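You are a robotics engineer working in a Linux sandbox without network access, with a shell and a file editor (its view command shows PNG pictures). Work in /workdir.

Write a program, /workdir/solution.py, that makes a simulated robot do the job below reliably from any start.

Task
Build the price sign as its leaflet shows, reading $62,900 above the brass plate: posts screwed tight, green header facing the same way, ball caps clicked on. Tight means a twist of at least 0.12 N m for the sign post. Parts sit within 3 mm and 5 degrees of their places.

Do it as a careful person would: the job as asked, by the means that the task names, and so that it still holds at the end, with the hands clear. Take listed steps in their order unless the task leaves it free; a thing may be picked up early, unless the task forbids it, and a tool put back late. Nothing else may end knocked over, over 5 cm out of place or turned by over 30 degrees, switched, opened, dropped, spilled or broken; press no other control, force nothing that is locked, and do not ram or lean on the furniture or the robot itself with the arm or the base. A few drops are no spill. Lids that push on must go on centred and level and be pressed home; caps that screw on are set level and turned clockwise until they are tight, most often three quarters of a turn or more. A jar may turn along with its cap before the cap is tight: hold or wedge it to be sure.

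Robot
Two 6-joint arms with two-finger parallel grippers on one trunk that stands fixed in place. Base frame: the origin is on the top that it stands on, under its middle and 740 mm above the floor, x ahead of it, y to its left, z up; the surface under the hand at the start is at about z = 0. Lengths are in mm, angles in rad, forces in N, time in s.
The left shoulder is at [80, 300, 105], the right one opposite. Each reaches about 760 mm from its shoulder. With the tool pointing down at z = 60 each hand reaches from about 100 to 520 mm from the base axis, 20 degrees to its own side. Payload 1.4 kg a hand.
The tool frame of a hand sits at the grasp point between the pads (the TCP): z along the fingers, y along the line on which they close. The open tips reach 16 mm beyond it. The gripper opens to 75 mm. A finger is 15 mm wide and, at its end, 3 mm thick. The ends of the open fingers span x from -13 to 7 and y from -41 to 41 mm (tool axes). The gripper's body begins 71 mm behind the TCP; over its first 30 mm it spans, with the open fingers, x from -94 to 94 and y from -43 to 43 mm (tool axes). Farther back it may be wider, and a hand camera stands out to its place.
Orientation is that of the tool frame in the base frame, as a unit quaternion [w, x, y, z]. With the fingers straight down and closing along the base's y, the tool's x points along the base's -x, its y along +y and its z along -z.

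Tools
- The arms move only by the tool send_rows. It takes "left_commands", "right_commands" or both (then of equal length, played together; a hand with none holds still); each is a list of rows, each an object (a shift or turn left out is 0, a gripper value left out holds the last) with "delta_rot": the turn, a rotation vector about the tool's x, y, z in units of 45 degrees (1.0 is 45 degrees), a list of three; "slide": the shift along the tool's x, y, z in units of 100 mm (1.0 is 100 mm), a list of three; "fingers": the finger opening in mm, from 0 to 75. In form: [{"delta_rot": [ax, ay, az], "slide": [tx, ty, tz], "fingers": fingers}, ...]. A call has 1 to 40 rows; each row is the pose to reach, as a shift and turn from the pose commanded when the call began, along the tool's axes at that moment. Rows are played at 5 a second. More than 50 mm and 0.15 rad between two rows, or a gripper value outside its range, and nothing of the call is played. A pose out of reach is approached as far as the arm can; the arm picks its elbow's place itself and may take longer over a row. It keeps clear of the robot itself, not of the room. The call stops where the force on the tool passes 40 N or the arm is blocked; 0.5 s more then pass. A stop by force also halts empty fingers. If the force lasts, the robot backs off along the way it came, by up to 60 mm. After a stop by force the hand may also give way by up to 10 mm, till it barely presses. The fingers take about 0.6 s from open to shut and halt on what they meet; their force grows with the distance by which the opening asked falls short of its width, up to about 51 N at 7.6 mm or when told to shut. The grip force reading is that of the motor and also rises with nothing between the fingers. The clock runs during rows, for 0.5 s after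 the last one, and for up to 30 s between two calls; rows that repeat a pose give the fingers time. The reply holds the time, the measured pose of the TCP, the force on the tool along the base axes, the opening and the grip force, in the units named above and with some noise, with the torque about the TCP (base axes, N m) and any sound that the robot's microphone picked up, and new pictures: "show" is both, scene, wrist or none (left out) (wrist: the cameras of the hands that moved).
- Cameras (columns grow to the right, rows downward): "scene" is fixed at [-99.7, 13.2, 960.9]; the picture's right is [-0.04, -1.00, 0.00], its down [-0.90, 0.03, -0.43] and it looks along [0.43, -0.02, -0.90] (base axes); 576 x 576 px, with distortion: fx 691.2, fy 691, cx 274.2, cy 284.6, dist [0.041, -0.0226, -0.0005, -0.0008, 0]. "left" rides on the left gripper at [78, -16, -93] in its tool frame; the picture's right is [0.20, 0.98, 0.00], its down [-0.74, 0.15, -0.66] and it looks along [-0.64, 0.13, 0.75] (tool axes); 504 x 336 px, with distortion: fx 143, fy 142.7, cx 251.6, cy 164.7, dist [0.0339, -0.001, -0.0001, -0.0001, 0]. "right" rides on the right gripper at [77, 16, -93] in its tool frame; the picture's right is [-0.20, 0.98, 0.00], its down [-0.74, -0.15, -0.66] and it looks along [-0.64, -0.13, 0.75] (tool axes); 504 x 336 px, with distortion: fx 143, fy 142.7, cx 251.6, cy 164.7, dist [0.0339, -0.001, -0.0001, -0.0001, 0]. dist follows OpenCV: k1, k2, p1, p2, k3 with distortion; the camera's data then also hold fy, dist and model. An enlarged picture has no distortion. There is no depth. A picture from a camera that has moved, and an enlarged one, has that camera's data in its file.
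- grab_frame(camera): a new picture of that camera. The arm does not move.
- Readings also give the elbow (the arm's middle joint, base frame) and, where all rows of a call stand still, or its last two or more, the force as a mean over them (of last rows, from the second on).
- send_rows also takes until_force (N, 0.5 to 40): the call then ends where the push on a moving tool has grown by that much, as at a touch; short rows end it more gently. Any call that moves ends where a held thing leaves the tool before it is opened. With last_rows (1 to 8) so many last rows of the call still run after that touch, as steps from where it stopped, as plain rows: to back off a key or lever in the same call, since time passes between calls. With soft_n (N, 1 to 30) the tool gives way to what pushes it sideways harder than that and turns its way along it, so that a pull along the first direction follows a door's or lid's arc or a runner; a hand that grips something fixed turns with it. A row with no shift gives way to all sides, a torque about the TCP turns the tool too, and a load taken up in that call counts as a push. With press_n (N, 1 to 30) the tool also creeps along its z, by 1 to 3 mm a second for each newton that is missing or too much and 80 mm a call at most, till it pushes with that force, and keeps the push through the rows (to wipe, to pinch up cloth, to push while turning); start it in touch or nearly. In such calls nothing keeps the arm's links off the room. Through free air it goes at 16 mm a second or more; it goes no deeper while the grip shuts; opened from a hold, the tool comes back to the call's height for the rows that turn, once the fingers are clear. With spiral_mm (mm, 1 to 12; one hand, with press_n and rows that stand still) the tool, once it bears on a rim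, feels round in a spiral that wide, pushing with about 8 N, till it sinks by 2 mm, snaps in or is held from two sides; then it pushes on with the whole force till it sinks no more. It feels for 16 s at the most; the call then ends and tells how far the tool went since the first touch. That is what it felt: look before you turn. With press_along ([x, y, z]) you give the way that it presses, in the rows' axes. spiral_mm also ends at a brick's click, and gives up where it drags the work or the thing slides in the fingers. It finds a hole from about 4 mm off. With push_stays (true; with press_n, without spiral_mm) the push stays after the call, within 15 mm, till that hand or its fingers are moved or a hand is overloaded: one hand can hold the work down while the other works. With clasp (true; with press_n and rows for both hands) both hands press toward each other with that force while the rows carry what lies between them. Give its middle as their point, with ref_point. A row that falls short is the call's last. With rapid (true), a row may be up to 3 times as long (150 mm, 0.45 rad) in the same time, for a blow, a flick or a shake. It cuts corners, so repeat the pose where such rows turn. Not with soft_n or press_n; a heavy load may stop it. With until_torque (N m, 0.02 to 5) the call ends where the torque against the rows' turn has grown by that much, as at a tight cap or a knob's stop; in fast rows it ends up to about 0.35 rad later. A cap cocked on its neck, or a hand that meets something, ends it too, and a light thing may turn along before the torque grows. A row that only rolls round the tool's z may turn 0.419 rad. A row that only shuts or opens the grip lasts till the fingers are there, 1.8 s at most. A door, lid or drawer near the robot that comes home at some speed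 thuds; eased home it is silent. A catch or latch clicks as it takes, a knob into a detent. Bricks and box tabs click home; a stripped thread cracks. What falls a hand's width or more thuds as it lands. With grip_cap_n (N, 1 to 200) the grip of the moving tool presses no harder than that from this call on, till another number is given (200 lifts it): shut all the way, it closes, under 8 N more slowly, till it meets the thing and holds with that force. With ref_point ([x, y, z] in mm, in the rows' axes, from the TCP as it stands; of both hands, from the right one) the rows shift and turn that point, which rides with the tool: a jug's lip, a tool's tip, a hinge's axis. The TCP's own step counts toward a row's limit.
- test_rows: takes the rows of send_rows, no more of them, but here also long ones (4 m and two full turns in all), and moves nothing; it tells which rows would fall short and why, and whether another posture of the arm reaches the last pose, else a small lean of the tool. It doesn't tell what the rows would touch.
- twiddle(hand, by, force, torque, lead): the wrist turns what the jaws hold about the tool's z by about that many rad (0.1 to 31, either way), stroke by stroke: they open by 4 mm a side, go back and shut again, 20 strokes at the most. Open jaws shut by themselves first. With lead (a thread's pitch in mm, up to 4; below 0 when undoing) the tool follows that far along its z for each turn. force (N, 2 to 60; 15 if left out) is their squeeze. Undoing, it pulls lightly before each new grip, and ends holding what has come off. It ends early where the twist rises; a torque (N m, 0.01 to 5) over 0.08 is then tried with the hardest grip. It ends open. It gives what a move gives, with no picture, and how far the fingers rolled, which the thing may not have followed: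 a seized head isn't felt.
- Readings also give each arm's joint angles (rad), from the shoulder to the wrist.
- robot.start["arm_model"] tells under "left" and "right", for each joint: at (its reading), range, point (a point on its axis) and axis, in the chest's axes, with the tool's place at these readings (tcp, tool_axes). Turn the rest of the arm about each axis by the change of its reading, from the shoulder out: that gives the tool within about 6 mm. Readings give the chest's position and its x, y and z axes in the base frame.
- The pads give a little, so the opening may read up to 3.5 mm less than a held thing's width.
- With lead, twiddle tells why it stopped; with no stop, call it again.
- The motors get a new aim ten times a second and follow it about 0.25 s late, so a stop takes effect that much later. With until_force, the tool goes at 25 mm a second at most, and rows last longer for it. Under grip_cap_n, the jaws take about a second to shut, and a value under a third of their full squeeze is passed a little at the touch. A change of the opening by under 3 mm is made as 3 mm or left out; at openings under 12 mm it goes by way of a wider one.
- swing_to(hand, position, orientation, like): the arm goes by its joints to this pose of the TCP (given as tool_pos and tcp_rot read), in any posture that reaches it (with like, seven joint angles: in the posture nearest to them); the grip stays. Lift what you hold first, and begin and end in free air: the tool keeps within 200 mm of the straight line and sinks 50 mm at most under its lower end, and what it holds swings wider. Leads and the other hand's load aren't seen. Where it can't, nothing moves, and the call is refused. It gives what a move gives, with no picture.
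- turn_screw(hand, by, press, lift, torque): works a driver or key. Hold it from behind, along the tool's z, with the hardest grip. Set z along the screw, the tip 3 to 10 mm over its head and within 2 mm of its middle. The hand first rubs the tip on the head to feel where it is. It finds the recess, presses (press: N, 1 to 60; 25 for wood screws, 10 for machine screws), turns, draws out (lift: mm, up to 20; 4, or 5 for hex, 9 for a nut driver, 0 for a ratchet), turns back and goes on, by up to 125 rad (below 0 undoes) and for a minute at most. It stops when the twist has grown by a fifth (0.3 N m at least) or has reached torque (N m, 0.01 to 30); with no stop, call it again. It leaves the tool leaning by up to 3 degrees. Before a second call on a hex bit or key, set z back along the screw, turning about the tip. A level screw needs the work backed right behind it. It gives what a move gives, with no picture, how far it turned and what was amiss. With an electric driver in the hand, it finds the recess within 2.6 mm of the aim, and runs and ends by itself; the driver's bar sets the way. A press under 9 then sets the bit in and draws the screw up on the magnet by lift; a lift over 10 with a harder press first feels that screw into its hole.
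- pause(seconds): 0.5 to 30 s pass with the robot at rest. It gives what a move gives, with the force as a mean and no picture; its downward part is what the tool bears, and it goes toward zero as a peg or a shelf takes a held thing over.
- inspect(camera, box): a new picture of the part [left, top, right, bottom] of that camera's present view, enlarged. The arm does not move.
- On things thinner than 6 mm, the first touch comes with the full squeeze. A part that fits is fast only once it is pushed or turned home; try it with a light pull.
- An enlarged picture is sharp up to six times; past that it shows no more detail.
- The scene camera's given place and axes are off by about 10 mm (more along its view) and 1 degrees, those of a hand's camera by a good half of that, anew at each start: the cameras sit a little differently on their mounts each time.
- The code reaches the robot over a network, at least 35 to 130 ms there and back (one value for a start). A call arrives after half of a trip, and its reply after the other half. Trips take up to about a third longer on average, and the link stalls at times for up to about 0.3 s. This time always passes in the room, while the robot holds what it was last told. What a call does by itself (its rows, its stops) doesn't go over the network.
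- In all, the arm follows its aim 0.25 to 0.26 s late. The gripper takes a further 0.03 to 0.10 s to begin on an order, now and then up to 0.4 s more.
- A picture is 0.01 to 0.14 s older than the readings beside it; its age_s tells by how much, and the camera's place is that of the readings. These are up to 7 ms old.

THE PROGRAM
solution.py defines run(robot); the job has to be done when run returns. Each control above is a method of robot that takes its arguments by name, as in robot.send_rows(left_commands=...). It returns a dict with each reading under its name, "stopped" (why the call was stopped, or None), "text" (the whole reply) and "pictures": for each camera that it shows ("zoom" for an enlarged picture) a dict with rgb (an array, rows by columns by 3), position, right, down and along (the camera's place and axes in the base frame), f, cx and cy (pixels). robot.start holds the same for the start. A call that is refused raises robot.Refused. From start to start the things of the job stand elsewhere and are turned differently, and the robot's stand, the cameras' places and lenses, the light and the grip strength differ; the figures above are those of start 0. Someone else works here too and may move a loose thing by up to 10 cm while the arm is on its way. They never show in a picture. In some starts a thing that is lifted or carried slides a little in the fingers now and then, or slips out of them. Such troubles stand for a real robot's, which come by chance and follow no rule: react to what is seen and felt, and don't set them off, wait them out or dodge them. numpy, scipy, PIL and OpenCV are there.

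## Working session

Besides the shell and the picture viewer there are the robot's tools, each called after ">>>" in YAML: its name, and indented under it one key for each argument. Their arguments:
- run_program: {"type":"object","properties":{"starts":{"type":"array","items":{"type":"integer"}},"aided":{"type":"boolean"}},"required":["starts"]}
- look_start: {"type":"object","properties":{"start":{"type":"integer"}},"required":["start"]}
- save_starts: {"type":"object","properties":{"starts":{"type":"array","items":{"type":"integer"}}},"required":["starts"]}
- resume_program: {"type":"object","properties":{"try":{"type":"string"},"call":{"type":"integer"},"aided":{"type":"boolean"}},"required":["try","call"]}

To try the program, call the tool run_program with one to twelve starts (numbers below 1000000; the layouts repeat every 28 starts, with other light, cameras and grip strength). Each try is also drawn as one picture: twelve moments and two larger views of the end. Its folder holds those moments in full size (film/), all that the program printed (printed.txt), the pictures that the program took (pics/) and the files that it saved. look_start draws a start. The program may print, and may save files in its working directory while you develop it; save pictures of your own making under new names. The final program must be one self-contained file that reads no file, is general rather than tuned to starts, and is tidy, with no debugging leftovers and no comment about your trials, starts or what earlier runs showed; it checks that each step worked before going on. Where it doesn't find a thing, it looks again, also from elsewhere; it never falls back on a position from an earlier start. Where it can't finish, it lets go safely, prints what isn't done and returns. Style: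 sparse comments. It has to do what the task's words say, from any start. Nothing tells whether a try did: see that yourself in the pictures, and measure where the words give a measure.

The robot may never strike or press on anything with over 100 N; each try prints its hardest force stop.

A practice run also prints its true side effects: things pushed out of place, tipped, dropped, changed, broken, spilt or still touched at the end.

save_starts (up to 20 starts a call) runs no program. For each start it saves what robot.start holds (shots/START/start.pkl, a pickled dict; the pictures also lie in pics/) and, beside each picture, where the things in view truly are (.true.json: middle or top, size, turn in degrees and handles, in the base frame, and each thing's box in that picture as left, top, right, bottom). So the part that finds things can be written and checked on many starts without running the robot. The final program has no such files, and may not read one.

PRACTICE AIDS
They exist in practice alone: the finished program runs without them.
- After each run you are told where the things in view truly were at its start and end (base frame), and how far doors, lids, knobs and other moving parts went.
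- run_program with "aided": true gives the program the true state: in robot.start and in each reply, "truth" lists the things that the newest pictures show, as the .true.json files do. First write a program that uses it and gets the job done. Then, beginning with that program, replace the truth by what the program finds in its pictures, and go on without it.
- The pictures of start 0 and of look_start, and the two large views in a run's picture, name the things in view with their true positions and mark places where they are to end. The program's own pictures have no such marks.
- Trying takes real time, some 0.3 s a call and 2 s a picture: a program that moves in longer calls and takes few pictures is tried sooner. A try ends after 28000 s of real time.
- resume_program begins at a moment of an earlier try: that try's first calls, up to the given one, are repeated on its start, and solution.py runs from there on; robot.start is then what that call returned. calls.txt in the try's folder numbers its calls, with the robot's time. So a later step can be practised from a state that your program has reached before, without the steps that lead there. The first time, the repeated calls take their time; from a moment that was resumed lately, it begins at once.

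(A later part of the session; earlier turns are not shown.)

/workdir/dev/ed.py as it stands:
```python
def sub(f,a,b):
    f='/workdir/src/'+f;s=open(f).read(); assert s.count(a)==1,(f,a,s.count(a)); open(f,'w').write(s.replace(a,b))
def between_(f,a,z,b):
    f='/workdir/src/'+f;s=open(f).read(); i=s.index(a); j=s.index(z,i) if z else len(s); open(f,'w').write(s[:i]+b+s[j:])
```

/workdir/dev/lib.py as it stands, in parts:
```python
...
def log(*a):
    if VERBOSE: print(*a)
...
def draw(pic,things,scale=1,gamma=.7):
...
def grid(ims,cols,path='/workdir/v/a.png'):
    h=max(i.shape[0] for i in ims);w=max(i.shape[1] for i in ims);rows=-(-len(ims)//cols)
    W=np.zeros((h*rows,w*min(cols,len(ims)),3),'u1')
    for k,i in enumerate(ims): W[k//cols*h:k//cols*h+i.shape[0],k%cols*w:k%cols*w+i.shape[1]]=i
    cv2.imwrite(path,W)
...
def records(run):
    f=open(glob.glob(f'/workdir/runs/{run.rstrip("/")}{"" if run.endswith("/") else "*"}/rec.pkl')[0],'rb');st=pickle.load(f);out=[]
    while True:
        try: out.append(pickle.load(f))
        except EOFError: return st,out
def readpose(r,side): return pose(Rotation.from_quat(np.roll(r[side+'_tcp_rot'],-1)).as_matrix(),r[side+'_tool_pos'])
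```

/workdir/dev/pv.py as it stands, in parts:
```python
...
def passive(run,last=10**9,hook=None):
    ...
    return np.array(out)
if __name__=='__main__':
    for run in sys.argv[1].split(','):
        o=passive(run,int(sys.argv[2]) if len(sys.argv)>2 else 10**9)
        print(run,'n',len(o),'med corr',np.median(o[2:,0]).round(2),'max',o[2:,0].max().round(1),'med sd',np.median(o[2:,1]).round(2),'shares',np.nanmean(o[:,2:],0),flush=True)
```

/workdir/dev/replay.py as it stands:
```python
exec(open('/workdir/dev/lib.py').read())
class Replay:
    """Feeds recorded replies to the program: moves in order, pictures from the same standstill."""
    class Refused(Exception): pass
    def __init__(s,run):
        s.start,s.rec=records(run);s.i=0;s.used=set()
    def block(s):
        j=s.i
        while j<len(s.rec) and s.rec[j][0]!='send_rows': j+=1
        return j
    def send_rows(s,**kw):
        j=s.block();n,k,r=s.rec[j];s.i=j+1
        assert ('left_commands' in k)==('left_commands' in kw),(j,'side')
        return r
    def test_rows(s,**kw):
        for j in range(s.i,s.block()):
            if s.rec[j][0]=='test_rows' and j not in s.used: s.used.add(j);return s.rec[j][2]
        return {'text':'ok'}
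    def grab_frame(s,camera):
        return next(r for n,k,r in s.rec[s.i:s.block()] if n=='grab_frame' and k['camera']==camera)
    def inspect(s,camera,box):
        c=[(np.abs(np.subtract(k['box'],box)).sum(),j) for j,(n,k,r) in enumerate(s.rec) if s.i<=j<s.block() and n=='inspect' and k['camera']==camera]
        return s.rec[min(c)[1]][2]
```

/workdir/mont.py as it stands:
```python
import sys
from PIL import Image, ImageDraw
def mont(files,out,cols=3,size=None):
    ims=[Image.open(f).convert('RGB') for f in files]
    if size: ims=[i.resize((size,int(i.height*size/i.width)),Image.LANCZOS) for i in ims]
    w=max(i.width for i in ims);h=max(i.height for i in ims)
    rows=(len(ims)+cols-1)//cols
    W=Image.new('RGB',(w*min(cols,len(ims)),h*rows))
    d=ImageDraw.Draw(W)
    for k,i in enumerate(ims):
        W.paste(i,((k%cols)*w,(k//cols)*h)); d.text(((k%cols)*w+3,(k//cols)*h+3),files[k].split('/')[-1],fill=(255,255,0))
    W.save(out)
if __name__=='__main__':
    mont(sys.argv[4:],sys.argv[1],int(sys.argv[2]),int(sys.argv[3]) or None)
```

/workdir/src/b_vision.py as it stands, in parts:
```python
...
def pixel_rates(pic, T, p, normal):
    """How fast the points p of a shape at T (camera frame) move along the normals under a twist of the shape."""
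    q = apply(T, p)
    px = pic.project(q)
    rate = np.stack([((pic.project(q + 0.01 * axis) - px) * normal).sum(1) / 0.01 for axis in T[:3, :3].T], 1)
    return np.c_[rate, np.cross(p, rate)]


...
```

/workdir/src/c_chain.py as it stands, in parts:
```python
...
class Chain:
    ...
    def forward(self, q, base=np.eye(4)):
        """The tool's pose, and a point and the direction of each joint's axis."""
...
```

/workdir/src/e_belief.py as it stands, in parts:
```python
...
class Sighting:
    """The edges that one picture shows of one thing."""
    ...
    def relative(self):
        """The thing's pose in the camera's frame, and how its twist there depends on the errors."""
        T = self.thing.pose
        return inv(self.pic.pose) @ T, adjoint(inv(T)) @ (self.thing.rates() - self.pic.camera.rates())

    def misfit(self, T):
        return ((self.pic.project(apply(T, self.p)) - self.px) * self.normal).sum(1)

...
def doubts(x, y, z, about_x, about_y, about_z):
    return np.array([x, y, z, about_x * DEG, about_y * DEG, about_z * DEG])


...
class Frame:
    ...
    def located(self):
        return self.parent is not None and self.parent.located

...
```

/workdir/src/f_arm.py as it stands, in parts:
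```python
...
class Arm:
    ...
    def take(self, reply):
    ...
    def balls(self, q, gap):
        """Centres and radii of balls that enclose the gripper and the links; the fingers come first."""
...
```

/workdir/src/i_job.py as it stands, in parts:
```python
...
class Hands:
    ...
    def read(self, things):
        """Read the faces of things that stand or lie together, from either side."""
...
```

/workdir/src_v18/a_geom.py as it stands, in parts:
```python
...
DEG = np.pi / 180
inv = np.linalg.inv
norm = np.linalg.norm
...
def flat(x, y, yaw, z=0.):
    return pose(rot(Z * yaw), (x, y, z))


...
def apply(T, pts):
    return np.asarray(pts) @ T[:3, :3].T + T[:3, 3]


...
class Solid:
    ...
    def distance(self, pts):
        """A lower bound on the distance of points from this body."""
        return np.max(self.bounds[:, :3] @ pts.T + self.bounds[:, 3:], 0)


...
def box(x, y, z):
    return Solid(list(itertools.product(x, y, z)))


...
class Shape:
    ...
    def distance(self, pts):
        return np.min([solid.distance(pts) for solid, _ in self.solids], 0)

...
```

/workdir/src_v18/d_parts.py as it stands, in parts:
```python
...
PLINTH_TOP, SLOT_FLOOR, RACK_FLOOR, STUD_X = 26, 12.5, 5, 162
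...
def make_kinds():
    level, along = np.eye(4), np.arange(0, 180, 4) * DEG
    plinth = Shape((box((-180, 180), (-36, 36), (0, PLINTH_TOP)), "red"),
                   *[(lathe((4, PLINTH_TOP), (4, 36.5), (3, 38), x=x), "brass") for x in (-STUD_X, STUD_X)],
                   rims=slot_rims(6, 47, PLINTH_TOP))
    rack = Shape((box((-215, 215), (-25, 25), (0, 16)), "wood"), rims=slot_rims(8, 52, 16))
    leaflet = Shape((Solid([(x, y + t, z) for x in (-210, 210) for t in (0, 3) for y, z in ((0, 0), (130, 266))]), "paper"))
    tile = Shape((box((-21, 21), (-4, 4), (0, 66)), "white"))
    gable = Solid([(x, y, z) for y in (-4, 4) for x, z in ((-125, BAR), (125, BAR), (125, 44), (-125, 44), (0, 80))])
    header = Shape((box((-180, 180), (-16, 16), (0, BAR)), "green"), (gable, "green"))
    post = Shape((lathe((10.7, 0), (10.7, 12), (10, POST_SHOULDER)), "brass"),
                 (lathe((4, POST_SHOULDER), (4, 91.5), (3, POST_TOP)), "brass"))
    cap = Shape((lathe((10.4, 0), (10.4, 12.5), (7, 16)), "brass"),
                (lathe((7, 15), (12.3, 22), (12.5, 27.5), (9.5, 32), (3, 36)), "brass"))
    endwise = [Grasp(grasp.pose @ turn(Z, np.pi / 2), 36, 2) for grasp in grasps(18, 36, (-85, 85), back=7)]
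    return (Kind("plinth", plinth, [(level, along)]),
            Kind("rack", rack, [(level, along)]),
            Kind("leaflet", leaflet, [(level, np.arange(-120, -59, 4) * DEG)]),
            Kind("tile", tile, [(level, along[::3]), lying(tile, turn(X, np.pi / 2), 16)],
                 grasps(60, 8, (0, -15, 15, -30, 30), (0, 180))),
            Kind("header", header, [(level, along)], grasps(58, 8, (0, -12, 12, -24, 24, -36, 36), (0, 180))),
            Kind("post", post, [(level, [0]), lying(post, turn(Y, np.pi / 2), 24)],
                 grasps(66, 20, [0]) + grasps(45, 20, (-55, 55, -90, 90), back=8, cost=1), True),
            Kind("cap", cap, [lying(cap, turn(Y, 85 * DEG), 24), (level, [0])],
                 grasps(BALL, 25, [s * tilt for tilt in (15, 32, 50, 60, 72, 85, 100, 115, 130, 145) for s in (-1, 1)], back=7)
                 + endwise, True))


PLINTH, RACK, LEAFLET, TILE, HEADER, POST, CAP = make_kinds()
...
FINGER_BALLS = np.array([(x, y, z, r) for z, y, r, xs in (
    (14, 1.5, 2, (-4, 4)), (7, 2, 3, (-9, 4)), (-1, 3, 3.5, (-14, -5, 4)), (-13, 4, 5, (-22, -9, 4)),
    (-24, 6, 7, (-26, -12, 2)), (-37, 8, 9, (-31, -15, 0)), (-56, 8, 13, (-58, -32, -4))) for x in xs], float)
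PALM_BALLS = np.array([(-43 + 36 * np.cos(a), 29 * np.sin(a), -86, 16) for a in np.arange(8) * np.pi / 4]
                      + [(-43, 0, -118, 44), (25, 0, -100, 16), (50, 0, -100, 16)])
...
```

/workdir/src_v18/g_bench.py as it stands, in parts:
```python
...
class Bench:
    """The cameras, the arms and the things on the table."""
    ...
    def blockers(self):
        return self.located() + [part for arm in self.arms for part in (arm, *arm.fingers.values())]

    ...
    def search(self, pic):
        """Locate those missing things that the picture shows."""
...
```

View /workdir/v/a.png

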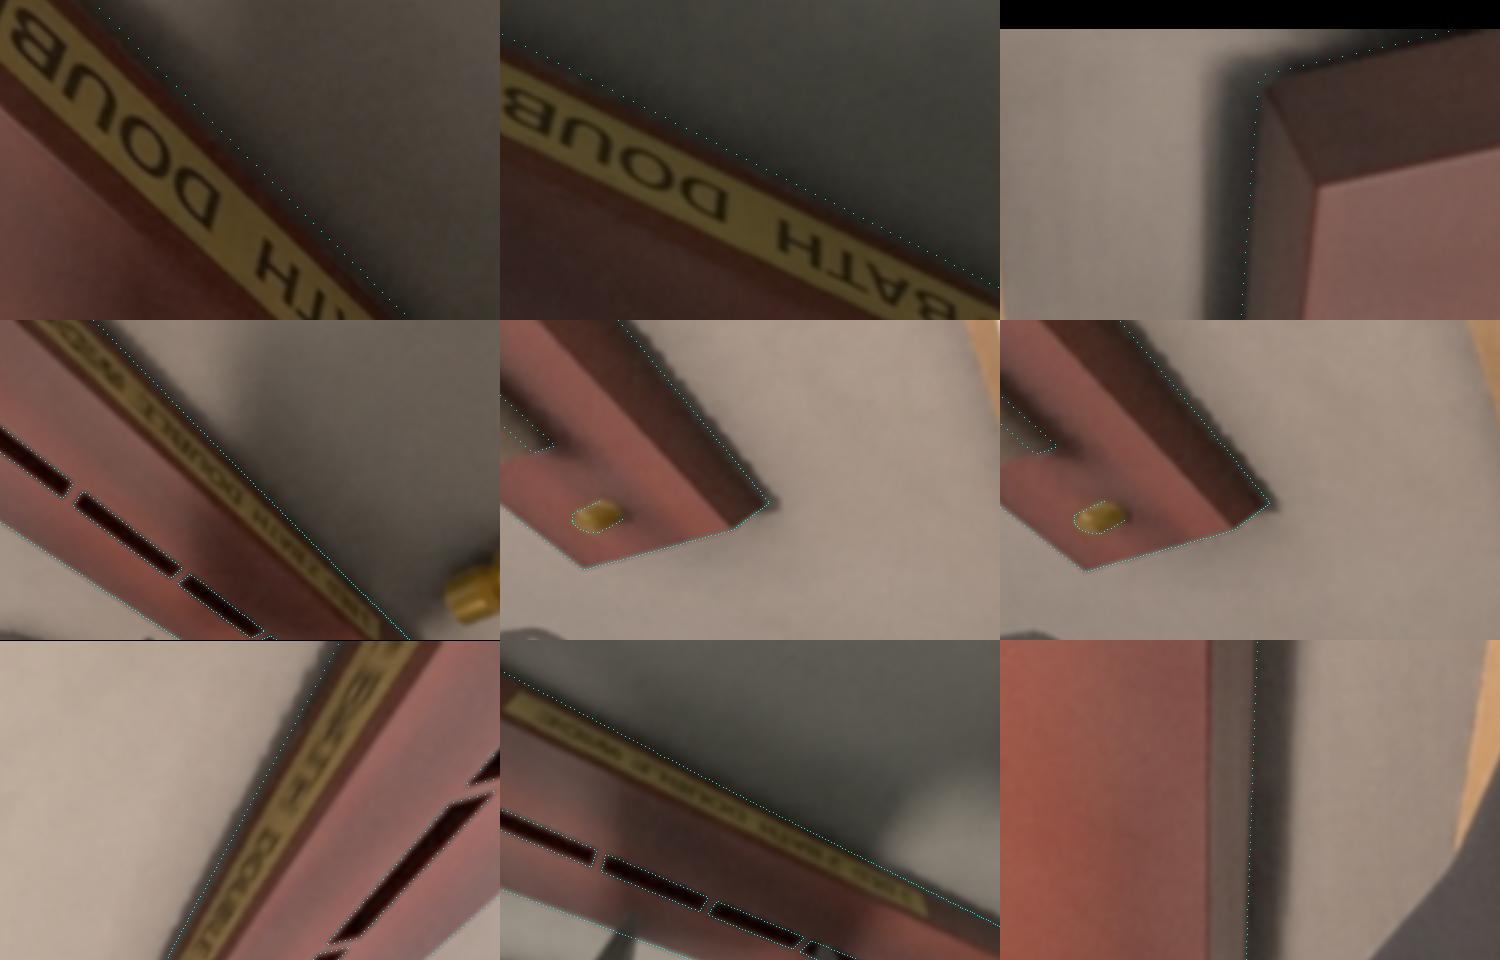

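```bash
cd /workdir && python3 - <<'EOF'
exec(open('/workdir/dev/ed.py').read())
sub('d_parts.py','box((-180, 180), (-36, 36), (0, PLINTH_TOP))','box((-180, 180), (-36, 36), (4, PLINTH_TOP))')
sub('d_parts.py','box((-215, 215), (-25, 25), (0, 16))','box((-215, 215), (-24.4, 24.4), (0, 16))')
EOF
cat > dev/pv2.py <<'EOF'
src=open('/workdir/dev/pv.py').read();exec(src[:src.index("if __name__")])
SHOW=0;D=[]
def hook(b,pic,sh,zoom):
    for th,v in sh.items():
        if v<.5: continue
        sg=Sighting(pic,th,[(x,x.pose) for x in b.blockers()],0.15,doubts(5,5,5,0,0,0),0*b.belief.P);T=sg.relative()[0]
        if not len(sg.p): continue
        r=sg.misfit(T);J=pixel_rates(pic,T,sg.p,sg.normal)[:,:3];sc=norm(J,axis=1);eye=inv(T)[:3,3]
        for ln in sg.lines:
            if ln.sum()<8: continue
            p=sg.p[ln];m=p.mean(0);ax=np.ptp(p,axis=0).argmax();n=np.median(J[ln]/sc[ln,None],0);o=1 if ax==0 else 0
            if ax<2: D.append((th.name,'xyz'[ax],round(abs(m[o])) if ax==0 else abs(m[o])>175,round(m[2]),zoom,-np.median(r[ln]/sc[ln]),np.median(sc[ln]),n[o]*np.sign(m[o]),n[2]))
for run in sys.argv[1].split(','):
    o=passive(run,10**9,hook)
    print(run,'n',len(o),'med corr',np.median(o[2:,0]).round(2),'max',o[2:,0].max().round(1),'med sd',np.median(o[2:,1]).round(2),'shares',np.nanmean(o[:,2:],0),flush=True)
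pickle.dump(D,open('/tmp/D%s.pkl'%sys.argv[2],'wb'))
EOF
cat > dev/pv3.py <<'EOF'
import pickle,numpy as np,collections
D=pickle.load(open('/tmp/Da.pkl','rb'))+pickle.load(open('/tmp/Db.pkl','rb'));G=collections.defaultdict(list)
for d in D:
    if d[0] in('plinth','rack','header'): G[d[:4]].append(d[5:])
for k in sorted(G,key=str):
    v=np.array(G[k])
    if len(v)>=15:
        w=np.minimum(v[:,1],2.5);A=np.c_[v[:,2:],1/v[:,1]];x=np.zeros(3)
        for _ in range(20):
            ww=w/np.sqrt(1+((v[:,0]-A@x)*w/.6)**2);x=np.linalg.solve((A*ww[:,None]).T@(A*ww[:,None])+np.eye(3)*.5,(A*ww[:,None]).T@(v[:,0]*ww))
        print(k,len(v),'outward mm',np.percentile(v[:,0],[16,50,84]).round(2),'dlat,dz,px',x.round(2),'nz',np.percentile(v[:,3],[16,84]).round(2))
EOF
cat > dev/pvall.sh <<'EOF'
export OMP_NUM_THREADS=1; python3 dev/pv2.py 018_start29,018_start33,018_start34,018_start40 a & python3 dev/pv2.py 018_start44,018_start48,018_start52,018_start31 b > /tmp/o2; wait; cat /tmp/o2; python3 dev/pv3.py
EOF
bash dev/pvall.sh
```

```text
018_start29 n 44 med corr 0.48 max 2.7 med sd 1.51 shares [0.53 0.79]
018_start33 n 31 med corr 0.49 max 3.9 med sd 1.39 shares [0.56 0.73]
018_start34 n 34 med corr 0.61 max 3.4 med sd 1.5 shares [0.57 0.73]
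018_start40 n 14 med corr 0.61 max 9.9 med sd 1.68 shares [0.7  0.61]
018_start44 n 32 med corr 0.4 max 6.6 med sd 1.92 shares [0.5  0.81]
018_start48 n 35 med corr 0.68 max 7.5 med sd 1.74 shares [0.56 0.79]
018_start52 n 39 med corr 0.61 max 5.9 med sd 1.49 shares [0.56 0.85]
018_start31 n 7 med corr 0.91 max 6.3 med sd 2.12 shares [0.78 0.81]
('header', 'x', 16, 0) 120 outward mm [-0.51 -0.19  0.04] dlat,dz,px [ 0.04  0.07 -0.13] nz [-0.79 -0.41]
('header', 'x', 16, 12) 79 outward mm [-0.72 -0.24  0.1 ] dlat,dz,px [ 0.28 -0.57 -0.07] nz [0.37 0.84]
('header', 'x', 4, 62) 63 outward mm [-0.08  0.19  0.6 ] dlat,dz,px [ 0.46  0.47 -0.26] nz [0.69 0.94]
('plinth', 'x', 36, 26) 569 outward mm [-0.25 -0.01  0.2 ] dlat,dz,px [ 0.03 -0.27  0.06] nz [0.11 0.42]
('plinth', 'x', 36, 4) 124 outward mm [-1.3  -0.1   0.33] dlat,dz,px [ 0.26 -0.29 -0.53] nz [-0.67 -0.05]
('plinth', 'x', 5, 26) 430 outward mm [-0.14  0.21  1.22] dlat,dz,px [-0.04  0.06  0.23] nz [-0.2   0.12]
('plinth', 'y', np.True_, 26) 114 outward mm [-0.17  0.07  0.46] dlat,dz,px [-0.23  0.28  0.05] nz [0.47 0.91]
('plinth', 'y', np.True_, 4) 71 outward mm [-0.04  0.49  1.36] dlat,dz,px [-0.26 -1.32  0.46] nz [-0.66 -0.15]
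('rack', 'x', 24, 0) 557 outward mm [-0.53 -0.25 -0.01] dlat,dz,px [-0.38 -0.    0.04] nz [-0.74 -0.41]
('rack', 'x', 24, 16) 722 outward mm [-0.54 -0.23  0.  ] dlat,dz,px [-0.13 -0.08 -0.13] nz [0.07 0.77]
('rack', 'x', 5, 16) 583 outward mm [-0.38 -0.1   0.13] dlat,dz,px [ 0.37 -0.03  0.28] nz [-0.68  0.71]
('rack', 'y', np.True_, 0) 95 outward mm [-1.03  0.17  1.13] dlat,dz,px [-0.02 -1.34 -0.44] nz [-0.6  -0.13]
('rack', 'y', np.True_, 16) 187 outward mm [-0.15  0.2   1.06] dlat,dz,px [-0.   -0.19  0.36] nz [0.24 0.83]
```

```bash
cd /workdir && sed -i 's/(-36, 36), (4, PLINTH_TOP)/(-36, 36), (3.3, PLINTH_TOP)/; s/(-24.4, 24.4)/(-24.1, 24.1)/' src/d_parts.py; export OMP_NUM_THREADS=1; SET="ALL=0" python3 dev/pv.py 018_start40 60 & SET="ALL=1" python3 dev/pv.py 018_start40 60 > /tmp/o2; wait; cat /tmp/o2;  SET="ALL=1" python3 dev/pv.py 018_start48 150 & SET="ALL=1" python3 dev/pv.py 018_start31 150 > /tmp/o2; wait; cat /tmp/o2
```

```text
15 r [-9.5 -3.3  0.5] [ 0.2  0.  -0.5] sd [11.5 12.3  8.1] pl83 0.1
21 r [6.  3.3 6.2] [ 0.9  1.4 -0.9] sd [3.3 5.4 3.4] ra88 0.1
28 r [ 1.4 -0.  -2.6] [ 0.2 -0.5  0.1] sd [1.9 1.2 2.6] pl49 ra75 0.1
33 r [0.9 0.7 0.2] [ 0.1  0.2 -0.1] sd [2.  1.4 1.3] ra76 0.1
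47 r [ 0.5 -0.1  0.2] [ 0.   0.1 -0.1] sd [1.2 1.2 1. ] ra46 0.1
54 r [-0.  0. -0.] [-0. -0.  0.] sd [1.5 1.  1.4] ra11 pl44 0.2
58 r [-0.3 -0.2 -0.1] [-0.  -0.1  0. ] sd [1.1 1.1 1. ] ra77 0.1
018_start40 n 7 med corr 0.56 max 3.0 med sd 2.27 shares [0.59 0.62]
15 r [-10.3  -3.9   1.2] [-0.3  0.3 -0.7] sd [11.5 12.3  8.1] pl83 ca87 0.2
21 r [4.6 1.4 4.7] [ 0.5  1.5 -0.6] sd [2.7 4.9 3.1] ra86 he72 po98 0.2
28 r [-1.2  0.5  0.9] [-0.2 -0.2  0. ] sd [1.5 1.1 1.6] ra33 pl53 he85 po100 0.4
33 r [-0.1  0.6 -0.1] [-0.  0. -0.] sd [1.9 1.2 1.2] he29 ra76 po93 0.3
47 r [ 0.3  0.2 -0.1] [-0.1  0.1 -0.1] sd [1.1 1.1 0.9] ra52 he74 po86 0.2
54 r [-0.5 -0.2 -0.3] [ 0.1  0.  -0.1] sd [1.2 1.  1.2] ra18 pl46 he44 po77 ca94 0.4
58 r [-0.7 -0.1 -0.6] [-0.  -0.1  0.1] sd [1.1 1.  0.9] ra82 he41 po88 po82 0.2
018_start40 n 7 med corr 0.66 max 1.6 med sd 1.96 shares [0.61 0.58]
15 l [14.6  3.3 -2.7] [-0.8  1.3  0.6] sd [11.4 12.1  9.5] pl64 ra86 he90 po68 ca48 0.3
21 r [ 1.4  9.4 -0. ] [-1.3  0.5  3.4] sd [8.  9.6 7.3] po0 he11 pl56 ra65 ca73 0.7
27 l [ 0.7 -0.5  0.4] [0.1 0.1 0.5] sd [2.4 1.9 1.9] ra17 po36 he61 ca70 0.4
34 r [-1.9 -2.6 -7.5] [0.9 0.1 1. ] sd [2.6 3.2 2.1] pl71 ra94 he86 po79 ca60 0.3
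39 r [ 3.7 -1.   7.8] [-0.8  1.2  0.5] sd [2.2 3.5 4.4] pl73 ra56 he99 po64 ca58 0.2
48 r [-0.3  0.8 -0. ] [-0.  -0.  -0.1] sd [0.9 1.1 1.2] pl76 ra96 ca73 0.2
97 r [-0.6  0.2  0.4] [-0.1 -0.2 -0.1] sd [0.9 1.  1.1] ca0 pl81 ra76 he89 ca92 0.5
106 r [-0.5  0.7 -0.1] [-0.  -0.1 -0.1] sd [0.7 0.7 0.8] pl96 ra98 ca71 0.2
018_start48 n 8 med corr 0.92 max 8.7 med sd 2.74 shares [0.74 0.74]
15 l [-3.8 -7.5  6.5] [-0.5 -0.4  4.2] sd [10.7 12.4 10.5] he10 ra91 po82 ca78 0.4
21 r [-0.9 -3.2 -1.2] [ 0.1  0.1 -3.7] sd [10.1  9.4  7.7] ra93 he49 ca95 0.2
26 r [ 0.4 -5.6  3.3] [0.9 1.1 1. ] sd [2.1 2.5 4.7] pl85 ra97 he63 po54 ca75 0.3
35 r [ 5.1 -0.4 -0.1] [ 0.1  0.8 -0.2] sd [2.2 2.1 2.5] pl97 po98 0.1
134 r [ 0.6 -0.2  0.3] [0.1 0.1 0. ] sd [1.4 1.1 1.1] pl69 ra71 he94 po53 0.2
018_start31 n 5 med corr 5.08 max 6.5 med sd 3.9 shares [0.84 0.88]
```

```bash
cd /workdir && cat > /tmp/b.py <<'EOF'
src=open('/workdir/dev/pv.py').read();exec(src[:src.index("if __name__")])
SHOW=0;D=[]
def hook(b,pic,sh,zoom):
    if not zoom: D.append(draw(pic,b.located(),1.5))
passive('018_start48',40,hook)
grid([D[k] for k in (0,1,3,4)],2)
EOF
python3 /tmp/b.py
```

```text
(no output)
```

View /workdir/v/a.png

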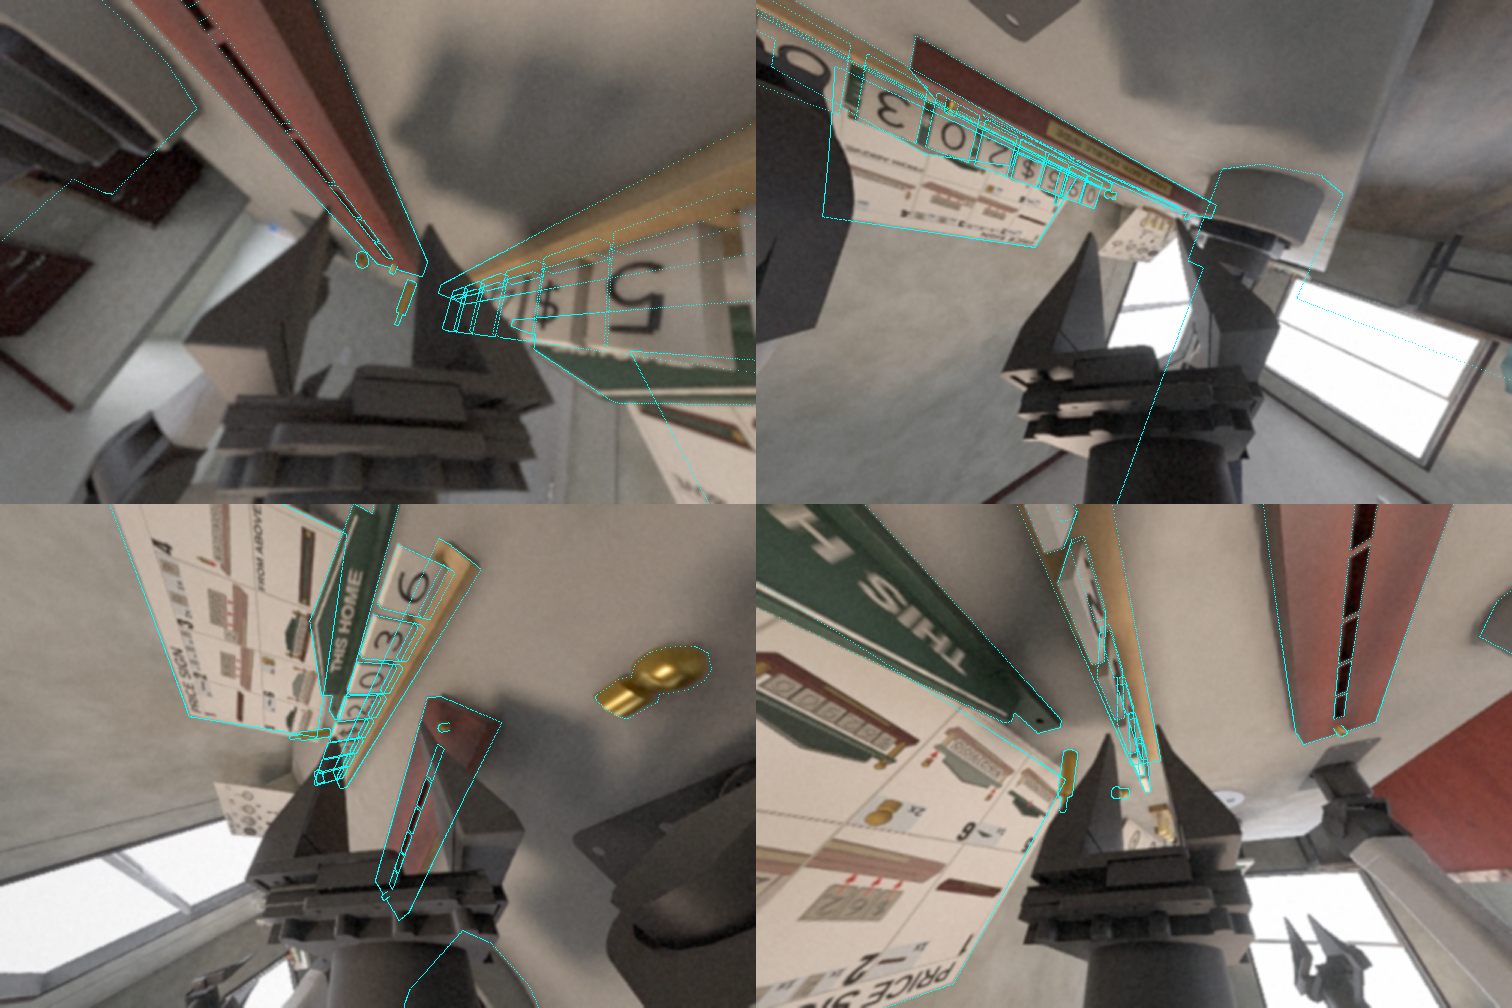

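```bash
cd /workdir && grep -n "STEP\|TROUBLE\|PICK cap\|PUT cap\|BARRED" runs/018_start52/log.txt | tail -22 | cut -c1-170; n=$(grep -n "TROUBLE.*stopped" runs/018_start52/log.txt | head -1 | cut -d: -f1); sed -n "$((n-12)),$((n+4))p" runs/018_start52/log.txt | cut -c1-260
```

```text
420:STEP tile 4 0
596:STEP tile 5 0
769:STEP tile 6 0
848:STEP left post 0
1163:STEP right post 0
1457:TROUBLE the post would not go into its place
1480:STEP right post 1
1802:TROUBLE the post would not go into its place
1825:STEP right post 2
2109:STEP header 0
2183:STEP left cap 0
2192:PICK cap None right 11 [ 255.9 -168.    10.4]
2219:TROUBLE the right hand was stopped: stopped in row 2 (right hand): the force on the tool passed its limit at 46 N (the readings are from after the stop); the command
2245:STEP left cap 1
2249:PICK cap None right 11 [ 253.9 -170.3   10.4]
2272:TROUBLE the right hand was stopped: stopped in row 2 (right hand): the force on the tool passed its limit at 54 N (the readings are from after the stop); the command
2295:STEP left cap 2
2299:PICK cap None right 11 [ 253.9 -170.3   10.4]
2314:TROUBLE the right hand was stopped: stopped in row 1 (right hand): the force on the tool passed its limit at 44 N (the readings are from after the stop); the command
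2334:STEP left cap 3
2338:PICK cap None right 11 [ 253.9 -170.3   10.4]
2350:TROUBLE the right hand was stopped: stopped in row 1 (right hand): the force on the tool passed its limit at 42 N (the readings are from after the stop); the command
   #780 send_rows right joints allow a turn about the tool's z of: [4.189, 0.0]
  right 1 rows {} at [ 275.7 -180.4   55.6] F [ 8.8  2.7 31.7] M [ 0.07  3.4  -0.19] gap 46.2 None 1066.4
  err [2.1  3.68 2.38] [ 0.84 -0.62 -0.51]
  saw {'cap': 0.28, 'plinth': 0.87, 'rack': 0.58}
  saw {'plinth': 0.89, 'rack': 0.55}
  snap 226 right
  saw {'cap': 0.92, 'plinth': 0.83, 'rack': 0.56}
  snap 227 right
  LOOSENED cap
   #782 send_rows right joints allow a turn about the tool's z of: [4.189, 0.0] stops so far: 1, the hardest at 46 N stopped in row 2 (right hand): the force on the tool passed its limit at 46 N (the readings are from after the stop); the commanded pose is now
  right 5 rows {'until_force': 15} at [ 277.6 -178.2   60.1] F [ 4.7  0.4 18.8] M [ 0.1   2.08 -0.03] gap 46.6 stopped in row 2 (right hand): the force on the tool passed its limit at 46 N (the readings are from after the stop); the commanded pose is now the m
  err [ 3.38  8.12 40.62] [ 2.   -0.4  -1.26]
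TROUBLE the right hand was stopped: stopped in row 2 (right hand): the force on the tool passed its limit at 46 N (the readings are from after the stop); the commanded pose is now the measured one
   #783 send_rows right joints allow a turn about the tool's z of: [4.189, 0.0] stops so far: 1, the hardest at 46 N
  right 3 rows {} at [ 273.4 -179.1   88.9] F [ 0.2 -0.2 -1.4] M [0.04 0.   0.  ] gap 47.0 None 1068.9
  route 5 lack 11.0 ends [16.3 22.9]
   #784 send_rows right joints allow a turn about the tool's z of: [2.793, -1.222] stops so far: 1, the hardest at 46 N
```

```bash
cd /workdir && sed -n 2192,2207p runs/018_start52/log.txt | cut -c1-170; ls runs/018_start52/film; python3 mont.py v/a.png 3 504 runs/018_start52/s222.jpg runs/018_start52/s224.jpg runs/018_start52/s227.jpg runs/018_start52/film/*1[01]*.png runs/018_start52/s220.jpg
```

```text
PICK cap None right 11 [ 255.9 -168.    10.4]
  route 5 lack 10.9 ends [23.2 11.8]
   #778 send_rows right joints allow a turn about the tool's z of: [3.84, -0.698]
  right 23 rows {} at [ 267.2 -394.9  366.6] F [-0.4  0.9 -1. ] M [-0.01 -0.09 -0.01] gap 47.0 None 1059.2
   #779 send_rows right joints allow a turn about the tool's z of: [4.189, 0.0]
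  right 22 rows {'show': 'wrist'} at [ 275.1 -180.4   56.3] F [ 5.5  2.1 22.8] M [ 0.02  2.44 -0.15] gap 46.2 None 1064.2
  saw {'cap': 0.53, 'plinth': 0.59, 'rack': 0.73, 'post': 0.0, 'header': 0.21}
  saw {'cap': 0.51, 'plinth': 0.59, 'rack': 0.72, 'post': 0.65, 'header': 0.21}
  saw {'cap': 0.53, 'plinth': 0.58, 'rack': 0.75, 'post': 0.65}
  snap 224 right
  saw {'cap': 0.93, 'plinth': 0.58, 'rack': 0.74, 'post': 0.0, 'header': 0.21}
  saw {'cap': 0.93, 'plinth': 0.58, 'rack': 0.74, 'post': 0.65, 'header': 0.21}
  saw {'cap': 0.93, 'plinth': 0.59, 'rack': 0.74, 'post': 0.63}
  snap 225 right
  LOOSENED cap
   #780 send_rows right joints allow a turn about the tool's z of: [4.189, 0.0]
00_0s.png
01_33s.png
02_88s.png
03_128s.png
04_206s.png
05_290s.png
06_450s.png
07_618s.png
08_753s.png
09_877s.png
10_1080s.png
11_1164s.png
```

View /workdir/v/a.png

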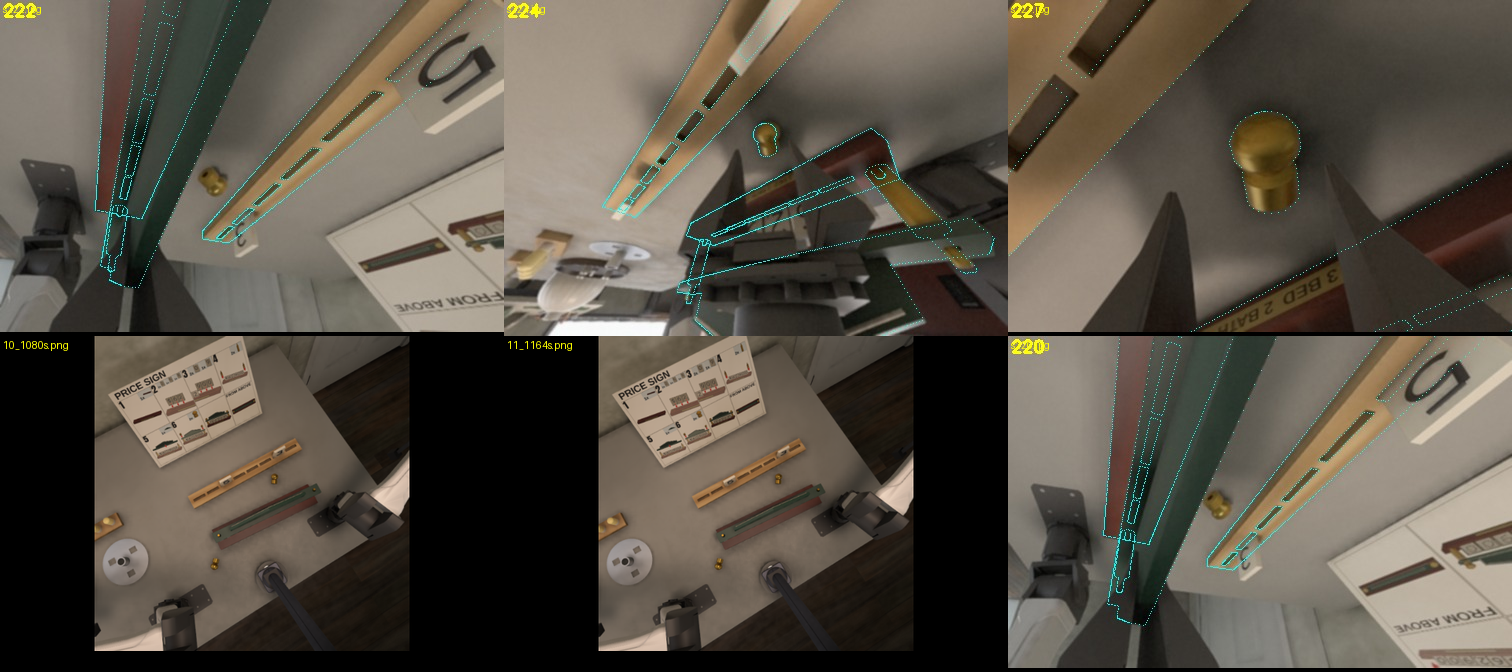

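```bash
cd /workdir && cat > /tmp/b.py <<'EOF'
exec(open('/workdir/dev/lib.py').read())
s,R=records('018_start52')
class Rb: start=s
b=Bench(Rb);a=b.arms[1]
r=R[778][2];a.take(r)
tr=r['truth'];print([(t['name'],t['centre'],t['yaw']) for t in tr if t['name'] in('sign header','sign plinth','ball cap')])
h=[t for t in tr if t['name']=='sign header'][0];H=flat(*h['centre'][:2],h['yaw']*DEG,h['centre'][2]-40)
print(a.read, a.read_q)
c,rad=a.balls(a.q,a.gap);d=HEADER.shape.distance(apply(inv(H),c))-rad
for k in np.argsort(d)[:5]: print(k,len(d),d[k].round(1),apply(inv(a.read),c[k]).round(),rad[k])
pts=[(x,0,80-abs(x)*36/125) for x in range(-125,126,25)]+[(x,y,12) for x in (-180,-150,-120,120,150,180) for y in (-16,16)]
for p in pts:
    w=apply(H,p);t=apply(inv(a.read),w)
    if norm(t)<200: print(p,'world',(w-a.read[:3,3]).round(),'tool',t.round())
T,P,A=a.forward(a.q);print(apply(inv(a.read),P).round())
EOF
python3 /tmp/b.py; grep -n "PALM\|palm" -r dev/*.py | head -5
```

```text
[('sign plinth', [175.0, -85.0, 19.0], 85.0), ('sign header', [180.0, -87.0, 137.0], 85.0), ('ball cap', [126.0, 137.0, 12.0], -44.0), ('ball cap', [272.0, -183.0, 12.0], -144.0)]
[[   0.84   -0.55   -0.    277.2 ]
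 [  -0.55   -0.83    0.03 -182.1 ]
 [  -0.02   -0.02   -1.     55.3 ]
 [   0.      0.      0.      1.  ]] [ 0.65 -0.14  2.23  1.03  1.55 -1.91]
35 62 10.6 [-58.  31. -56.] 13.0
41 62 15.6 [-68.  21. -86.] 16.0
42 62 16.0 [-79.   0. -86.] 16.0
46 62 19.8 [ -43.    0. -118.] 44.0
40 62 21.9 [-43.  29. -86.] 16.0
(-125, 0, 44.0) world [-108.  -29.   86.] tool [-76.  82. -86.]
(-100, 0, 51.2) world [-106.   -5.   93.] tool [-88.  60. -93.]
(-75, 0, 58.4) world [-104.   20.  100.] tool [-100.   38.  -99.]
(-50, 0, 65.6) world [-102.   45.  107.] tool [-112.   16. -106.]
(-25, 0, 72.8) world [-99.  70. 115.] tool [-124.   -6. -112.]
(0, 0, 80.0) world [-97.  95. 122.] tool [-136.  -29. -119.]
(25, 0, 72.8) world [-95. 120. 115.] tool [-147.  -50. -111.]
(-180, -16, 12) world [-97. -86.  54.] tool [-35. 124. -56.]
(-180, 16, 12) world [-129.  -83.   54.] tool [-63. 139. -56.]
(-150, -16, 12) world [-94. -56.  54.] tool [-49.  97. -55.]
(-150, 16, 12) world [-126.  -53.   54.] tool [-77. 112. -55.]
(-120, -16, 12) world [-92. -26.  54.] tool [-63.  71. -54.]
(-120, 16, 12) world [-124.  -23.   54.] tool [-91.  86. -54.]
[[-117.  218.  -12.]
 [-111.  198.  -52.]
 [-127.  226. -314.]
 [ -46.   -1. -240.]
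 [ -31.  -37. -166.]
 [ -44.    0. -131.]]
dev/t20.py:17:n=len(FINGER_BALLS)*2;m=n+len(PALM_BALLS)+1
dev/t20.py:22:for nm,idx in (('fing',list(range(n))),('palm',list(range(n,m-1))),('cam',[m-1]),('wrist',wr),('fore',list(range(m+4,m+9)))):
```

```bash
cd /workdir && for s in 44 34 29 48; do echo == $s; grep -n "STEP.*cap\|TROUBLE\|PICK cap\|PUT cap\|BARRED\|DROPPED" runs/018_start$s/log.txt | cut -c1-110; done; n=$(grep -n "TROUBLE.*stopped" runs/018_start44/log.txt | head -1 | cut -d: -f1); sed -n "$((n-8)),$((n))p" runs/018_start44/log.txt | cut -c1-200;  n=$(grep -n "TROUBLE.*stopped" runs/018_start34/log.txt | head -1 | cut -d: -f1); sed -n "$((n-8)),$((n))p" runs/018_start34/log.txt | cut -c1-200
```

```text
== 44
1144:STEP left cap 0
1153:PICK cap None left 10 [459.4 199.5  10.4]
1180:PUT cap left [300.  240.   10.4]
1222:PICK cap None left 4 [301.7 239.8  10.4]
1247:PUT cap left [183.2 177.3 107.8]
1386:STEP right cap 0
1395:PICK cap None right 13 [ 223.1 -299.2   10.4]
1420:PUT cap right [ 450.  -240.    10.4]
1463:PICK cap None right 4 [ 448.3 -240.4   10.4]
1481:TROUBLE the right hand was stopped: stopped in row 5 (right hand): the force on the tool changed by as mu
1503:STEP right cap 1
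1507:PICK cap None right 4 [ 448.5 -240.1   10.4]
1525:TROUBLE the right hand was stopped: stopped in row 5 (right hand): the force on the tool changed by as mu
1545:STEP right cap 2
1549:PICK cap None right 4 [ 448.5 -240.2   10.4]
1567:TROUBLE the right hand was stopped: stopped in row 5 (right hand): the force on the tool changed by as mu
1587:STEP right cap 3
1591:PICK cap None right 4 [ 448.5 -240.3   10.4]
1609:TROUBLE the right hand was stopped: stopped in row 5 (right hand): the force on the tool changed by as mu
== 34
967:TROUBLE the post would not go into its place
1899:STEP left cap 0
1903:PICK cap None left 14 [ 134.2 -131.3   10.4]
1931:TROUBLE the left hand was stopped: stopped in row 5 (left hand): the force on the tool changed by as much
1954:STEP left cap 1
1958:PICK cap None left 14 [ 131.7 -133.2   10.4]
1988:TROUBLE the left hand was stopped: stopped in row 5 (left hand): the force on the tool changed by as much
2011:STEP left cap 2
2015:PICK cap None left 14 [ 131.7 -133.2   10.4]
2045:PUT cap left [120.   60.   10.4]
2051:TROUBLE the left arm was stopped: stopped in row 9 (left hand): the held thing left the tool; the command
2052:DROPPED cap
2073:STEP left cap 3
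2077:PICK cap None left 12 [ 109.8 -182.    10.4]
2094:TROUBLE the left hand was stopped: stopped in row 4 (left hand): the force on the tool changed by as much
== 29
1874:TROUBLE the header would not go into its place
2014:STEP left cap 0
2023:PICK cap None left 6 [280.2 -66.5  10.4]
2049:PUT cap left [ 219.6 -140.8  107.8]
2347:TROUBLE the cap would not go into its place
2363:STEP left cap 1
2366:PUT cap left [300.  330.   10.4]
2420:PICK cap None left 11 [295.7 329.6  10.4]
2448:PUT cap left [330.  300.   10.4]
2491:PICK cap None left 4 [329.1 300.4  10.4]
2517:PUT cap left [ 221.1 -141.7  107.8]
2569:PICK cap None right 2 [ 220.9 -142.2  111. ]
2604:STEP right cap 0
2605:TROUBLE no way was found to bring the cap to its place
2621:STEP right cap 1
2622:TROUBLE no way was found to bring the cap to its place
2633:STEP right cap 2
2634:TROUBLE no way was found to bring the cap to its place
2645:STEP right cap 3
2646:TROUBLE no way was found to bring the cap to its place
== 48
653:TROUBLE the tile would not go into its place
2248:TROUBLE the header would not go into its place
2401:STEP left cap 0
2409:BARRED [array([ 0.49, -1.46,  2.99,  0.2 ,  0.57, -0.14])]
2413:PICK cap None left 10 [456.7 225.1  10.4]
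2447:PUT cap left [136.2  97.  107.8]
2501:PICK cap None right 2 [135.9  96.7 109.6]
2534:STEP right cap 0
2542:BARRED [array([ 1.37,  0.91,  1.1 ,  0.37,  1.38, -0.2 ])]
2545:BARRED [array([1.42, 0.89, 1.13, 0.33, 1.61, 0.04])]
2548:BARRED [array([ 0.22, -0.54,  2.64,  1.04,  1.57, -0.71])]
2549:TROUBLE no way was found to bring the cap to its place
2562:STEP right cap 1
2563:TROUBLE no way was found to bring the cap to its place
2576:STEP right cap 2
2577:TROUBLE no way was found to bring the cap to its place
2590:STEP right cap 3
2591:TROUBLE no way was found to bring the cap to its place
  right 1 rows {} at [ 433.8 -215.8   52.6] F [-3.3 -2.   0.8] M [-0.06 -0.04  0.01] gap 47.9 None 699.6
  err [-0.41  0.9  -0.57] [ 0.05  0.17 -0.35]
  saw {'cap': 0.97, 'rack': 0.06}
  saw {'cap': 0.97}
  snap 163 right
   #530 send_rows right joints allow a turn about the tool's z of: [3.665, -0.349] stopped in row 5 (right hand): the force on the tool changed by as much as was asked; the commanded pose now lies on 
  right 5 rows {'until_force': 15} at [ 433.6 -216.5   27.5] F [-1.6 -0.8 -0.2] M [-0.01  0.    0.03] gap 47.9 stopped in row 5 (right hand): the force on the tool changed by as much as was asked; the
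  err [-0.63 -0.06  9.27] [-0.19  0.16 -0.94]
TROUBLE the right hand was stopped: stopped in row 5 (right hand): the force on the tool changed by as much as was asked; the commanded pose now lies on the row's line, as far along as the tool got
  saw {'cap': 0.43}
  snap 193 left
  saw {'cap': 0.41, 'plinth': 0.01}
  saw {'cap': 0.41}
  snap 194 left
   #673 send_rows left joints allow a turn about the tool's z of: [2.793, -1.396] stopped in row 5 (left hand): the force on the tool changed by as much as was asked; the commanded pose now lies on th
  left 5 rows {'until_force': 15} at [ 151.8 -153.9   33.4] F [-2.3  2.3  2.9] M [-0.18 -0.49  0.14] gap 46.5 stopped in row 5 (left hand): the force on the tool changed by as much as was asked; the c
  err [ 2.86  0.55 14.87] [-1.33 -0.99 -0.68]
TROUBLE the left hand was stopped: stopped in row 5 (left hand): the force on the tool changed by as much as was asked; the commanded pose now lies on the row's line, as far along as the tool got
```

```bash
cd /workdir && cat > /tmp/b.py <<'EOF'
exec(open('/workdir/dev/lib.py').read())
import re
for run in sorted(glob.glob('/workdir/runs/01[5-8]_start*')):
    try: s,R=records(run.split('/')[-1]+'/')
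    except Exception as e: continue
    L=open(run+'/log.txt').read().split('\n');zs={}
    for j,l in enumerate(L[:-1]):
        m=re.match(r'\s+#(\d+) send_rows',l)
        if m:
            z=re.search(r'at \[\s*\S+\s+\S+\s+(\S+)\s*\]',L[j+1])
            if z: zs[int(m[1])-1]=float(z[1].rstrip(']'))
    for i,(n,k,r) in enumerate(R):
        if n!='send_rows' or not isinstance(r,dict) or k.get('until_force')!=15: continue
        side='left' if 'left_commands' in k else 'right';T=readpose(r,side)
        if T[2,3]<42:
            d=-T[2,:3];fb=(FINGER_BALLS[:,[0,2]]@d[[0,2]]+FINGER_BALLS[:,3]).max();pb=(PALM_BALLS[:,:3]@d+PALM_BALLS[:,3]).max()
            print(run[-11:],i+1,side[0],'tilt',round(np.arctan2(d[0],d[2])/DEG),'roll',round(d[1]/DEG),'z',zs.get(i),'read',T[2,3].round(1),'model',fb.round(1),pb.round(1),'STOP' if r['stopped'] else '')
EOF
python3 /tmp/b.py | sort -k5 -n
```

```text
018_start44 453 l tilt -37 roll 2 z 22.6 read 25.5 model 15.6 -5.5 
018_start29 859 l tilt -36 roll 1 z 18.8 read 18.3 model 15.7 -7.6 
018_start44 558 r tilt -36 roll -1 z 26.9 read 27.2 model 15.7 -8.1 STOP
018_start44 530 r tilt -35 roll -1 z 27.5 read 27.6 model 15.7 -8.3 STOP
018_start44 544 r tilt -35 roll -1 z 26.7 read 26.8 model 15.7 -8.9 STOP
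018_start44 572 r tilt -35 roll -1 z 27.2 read 27.3 model 15.7 -8.5 STOP
018_start29 718 l tilt -26 roll -2 z 18.9 read 21.8 model 16.3 -27.1 
018_start44 506 r tilt -17 roll 1 z 19.6 read 19.9 model 16.6 -43.5 
018_start33 486 r tilt -15 roll -1 z 21.6 read 22.5 model 16.6 -46.9 
016_start10 555 l tilt -12 roll 1 z 20.9 read 20.8 model 16.5 -52.4 
/015_start7 205 r tilt -9 roll 0 z 20.2 read 16.9 model 16.5 -55.9 
016_start10 581 r tilt -1 roll 0 z 18.6 read 17.6 model 16.1 -68.5 
018_start44 430 l tilt -1 roll -1 z 19.3 read 20.6 model 16.1 -68.5 
018_start29 834 l tilt 0 roll 2 z 19.1 read 17.2 model 16.0 -69.0 
018_start33 516 r tilt 0 roll 1 z 20.4 read 19.8 model 16.0 -69.2 
018_start48 793 l tilt 1 roll 0 z 19.6 read 22.9 model 16.1 -70.1 
018_start34 724 l tilt 15 roll 1 z 35.0 read 38.9 model 16.6 -67.2 STOP
/015_start7 179 l tilt 28 roll 2 z 21.1 read 23.9 model 16.3 -49.5 
018_start34 673 l tilt 30 roll 0 z 33.4 read 31.9 model 16.2 -46.4 STOP
018_start34 703 l tilt 30 roll 1 z 23.9 read 26.3 model 16.1 -45.4 
018_start34 688 l tilt 31 roll 0 z 31.6 read 29.5 model 16.1 -44.4 STOP
018_start33 540 r tilt 36 roll -1 z 18.8 read 20.4 model 15.7 -35.1 
018_start33 442 l tilt 39 roll 3 z 20.0 read 29.9 model 15.4 -30.1 
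```

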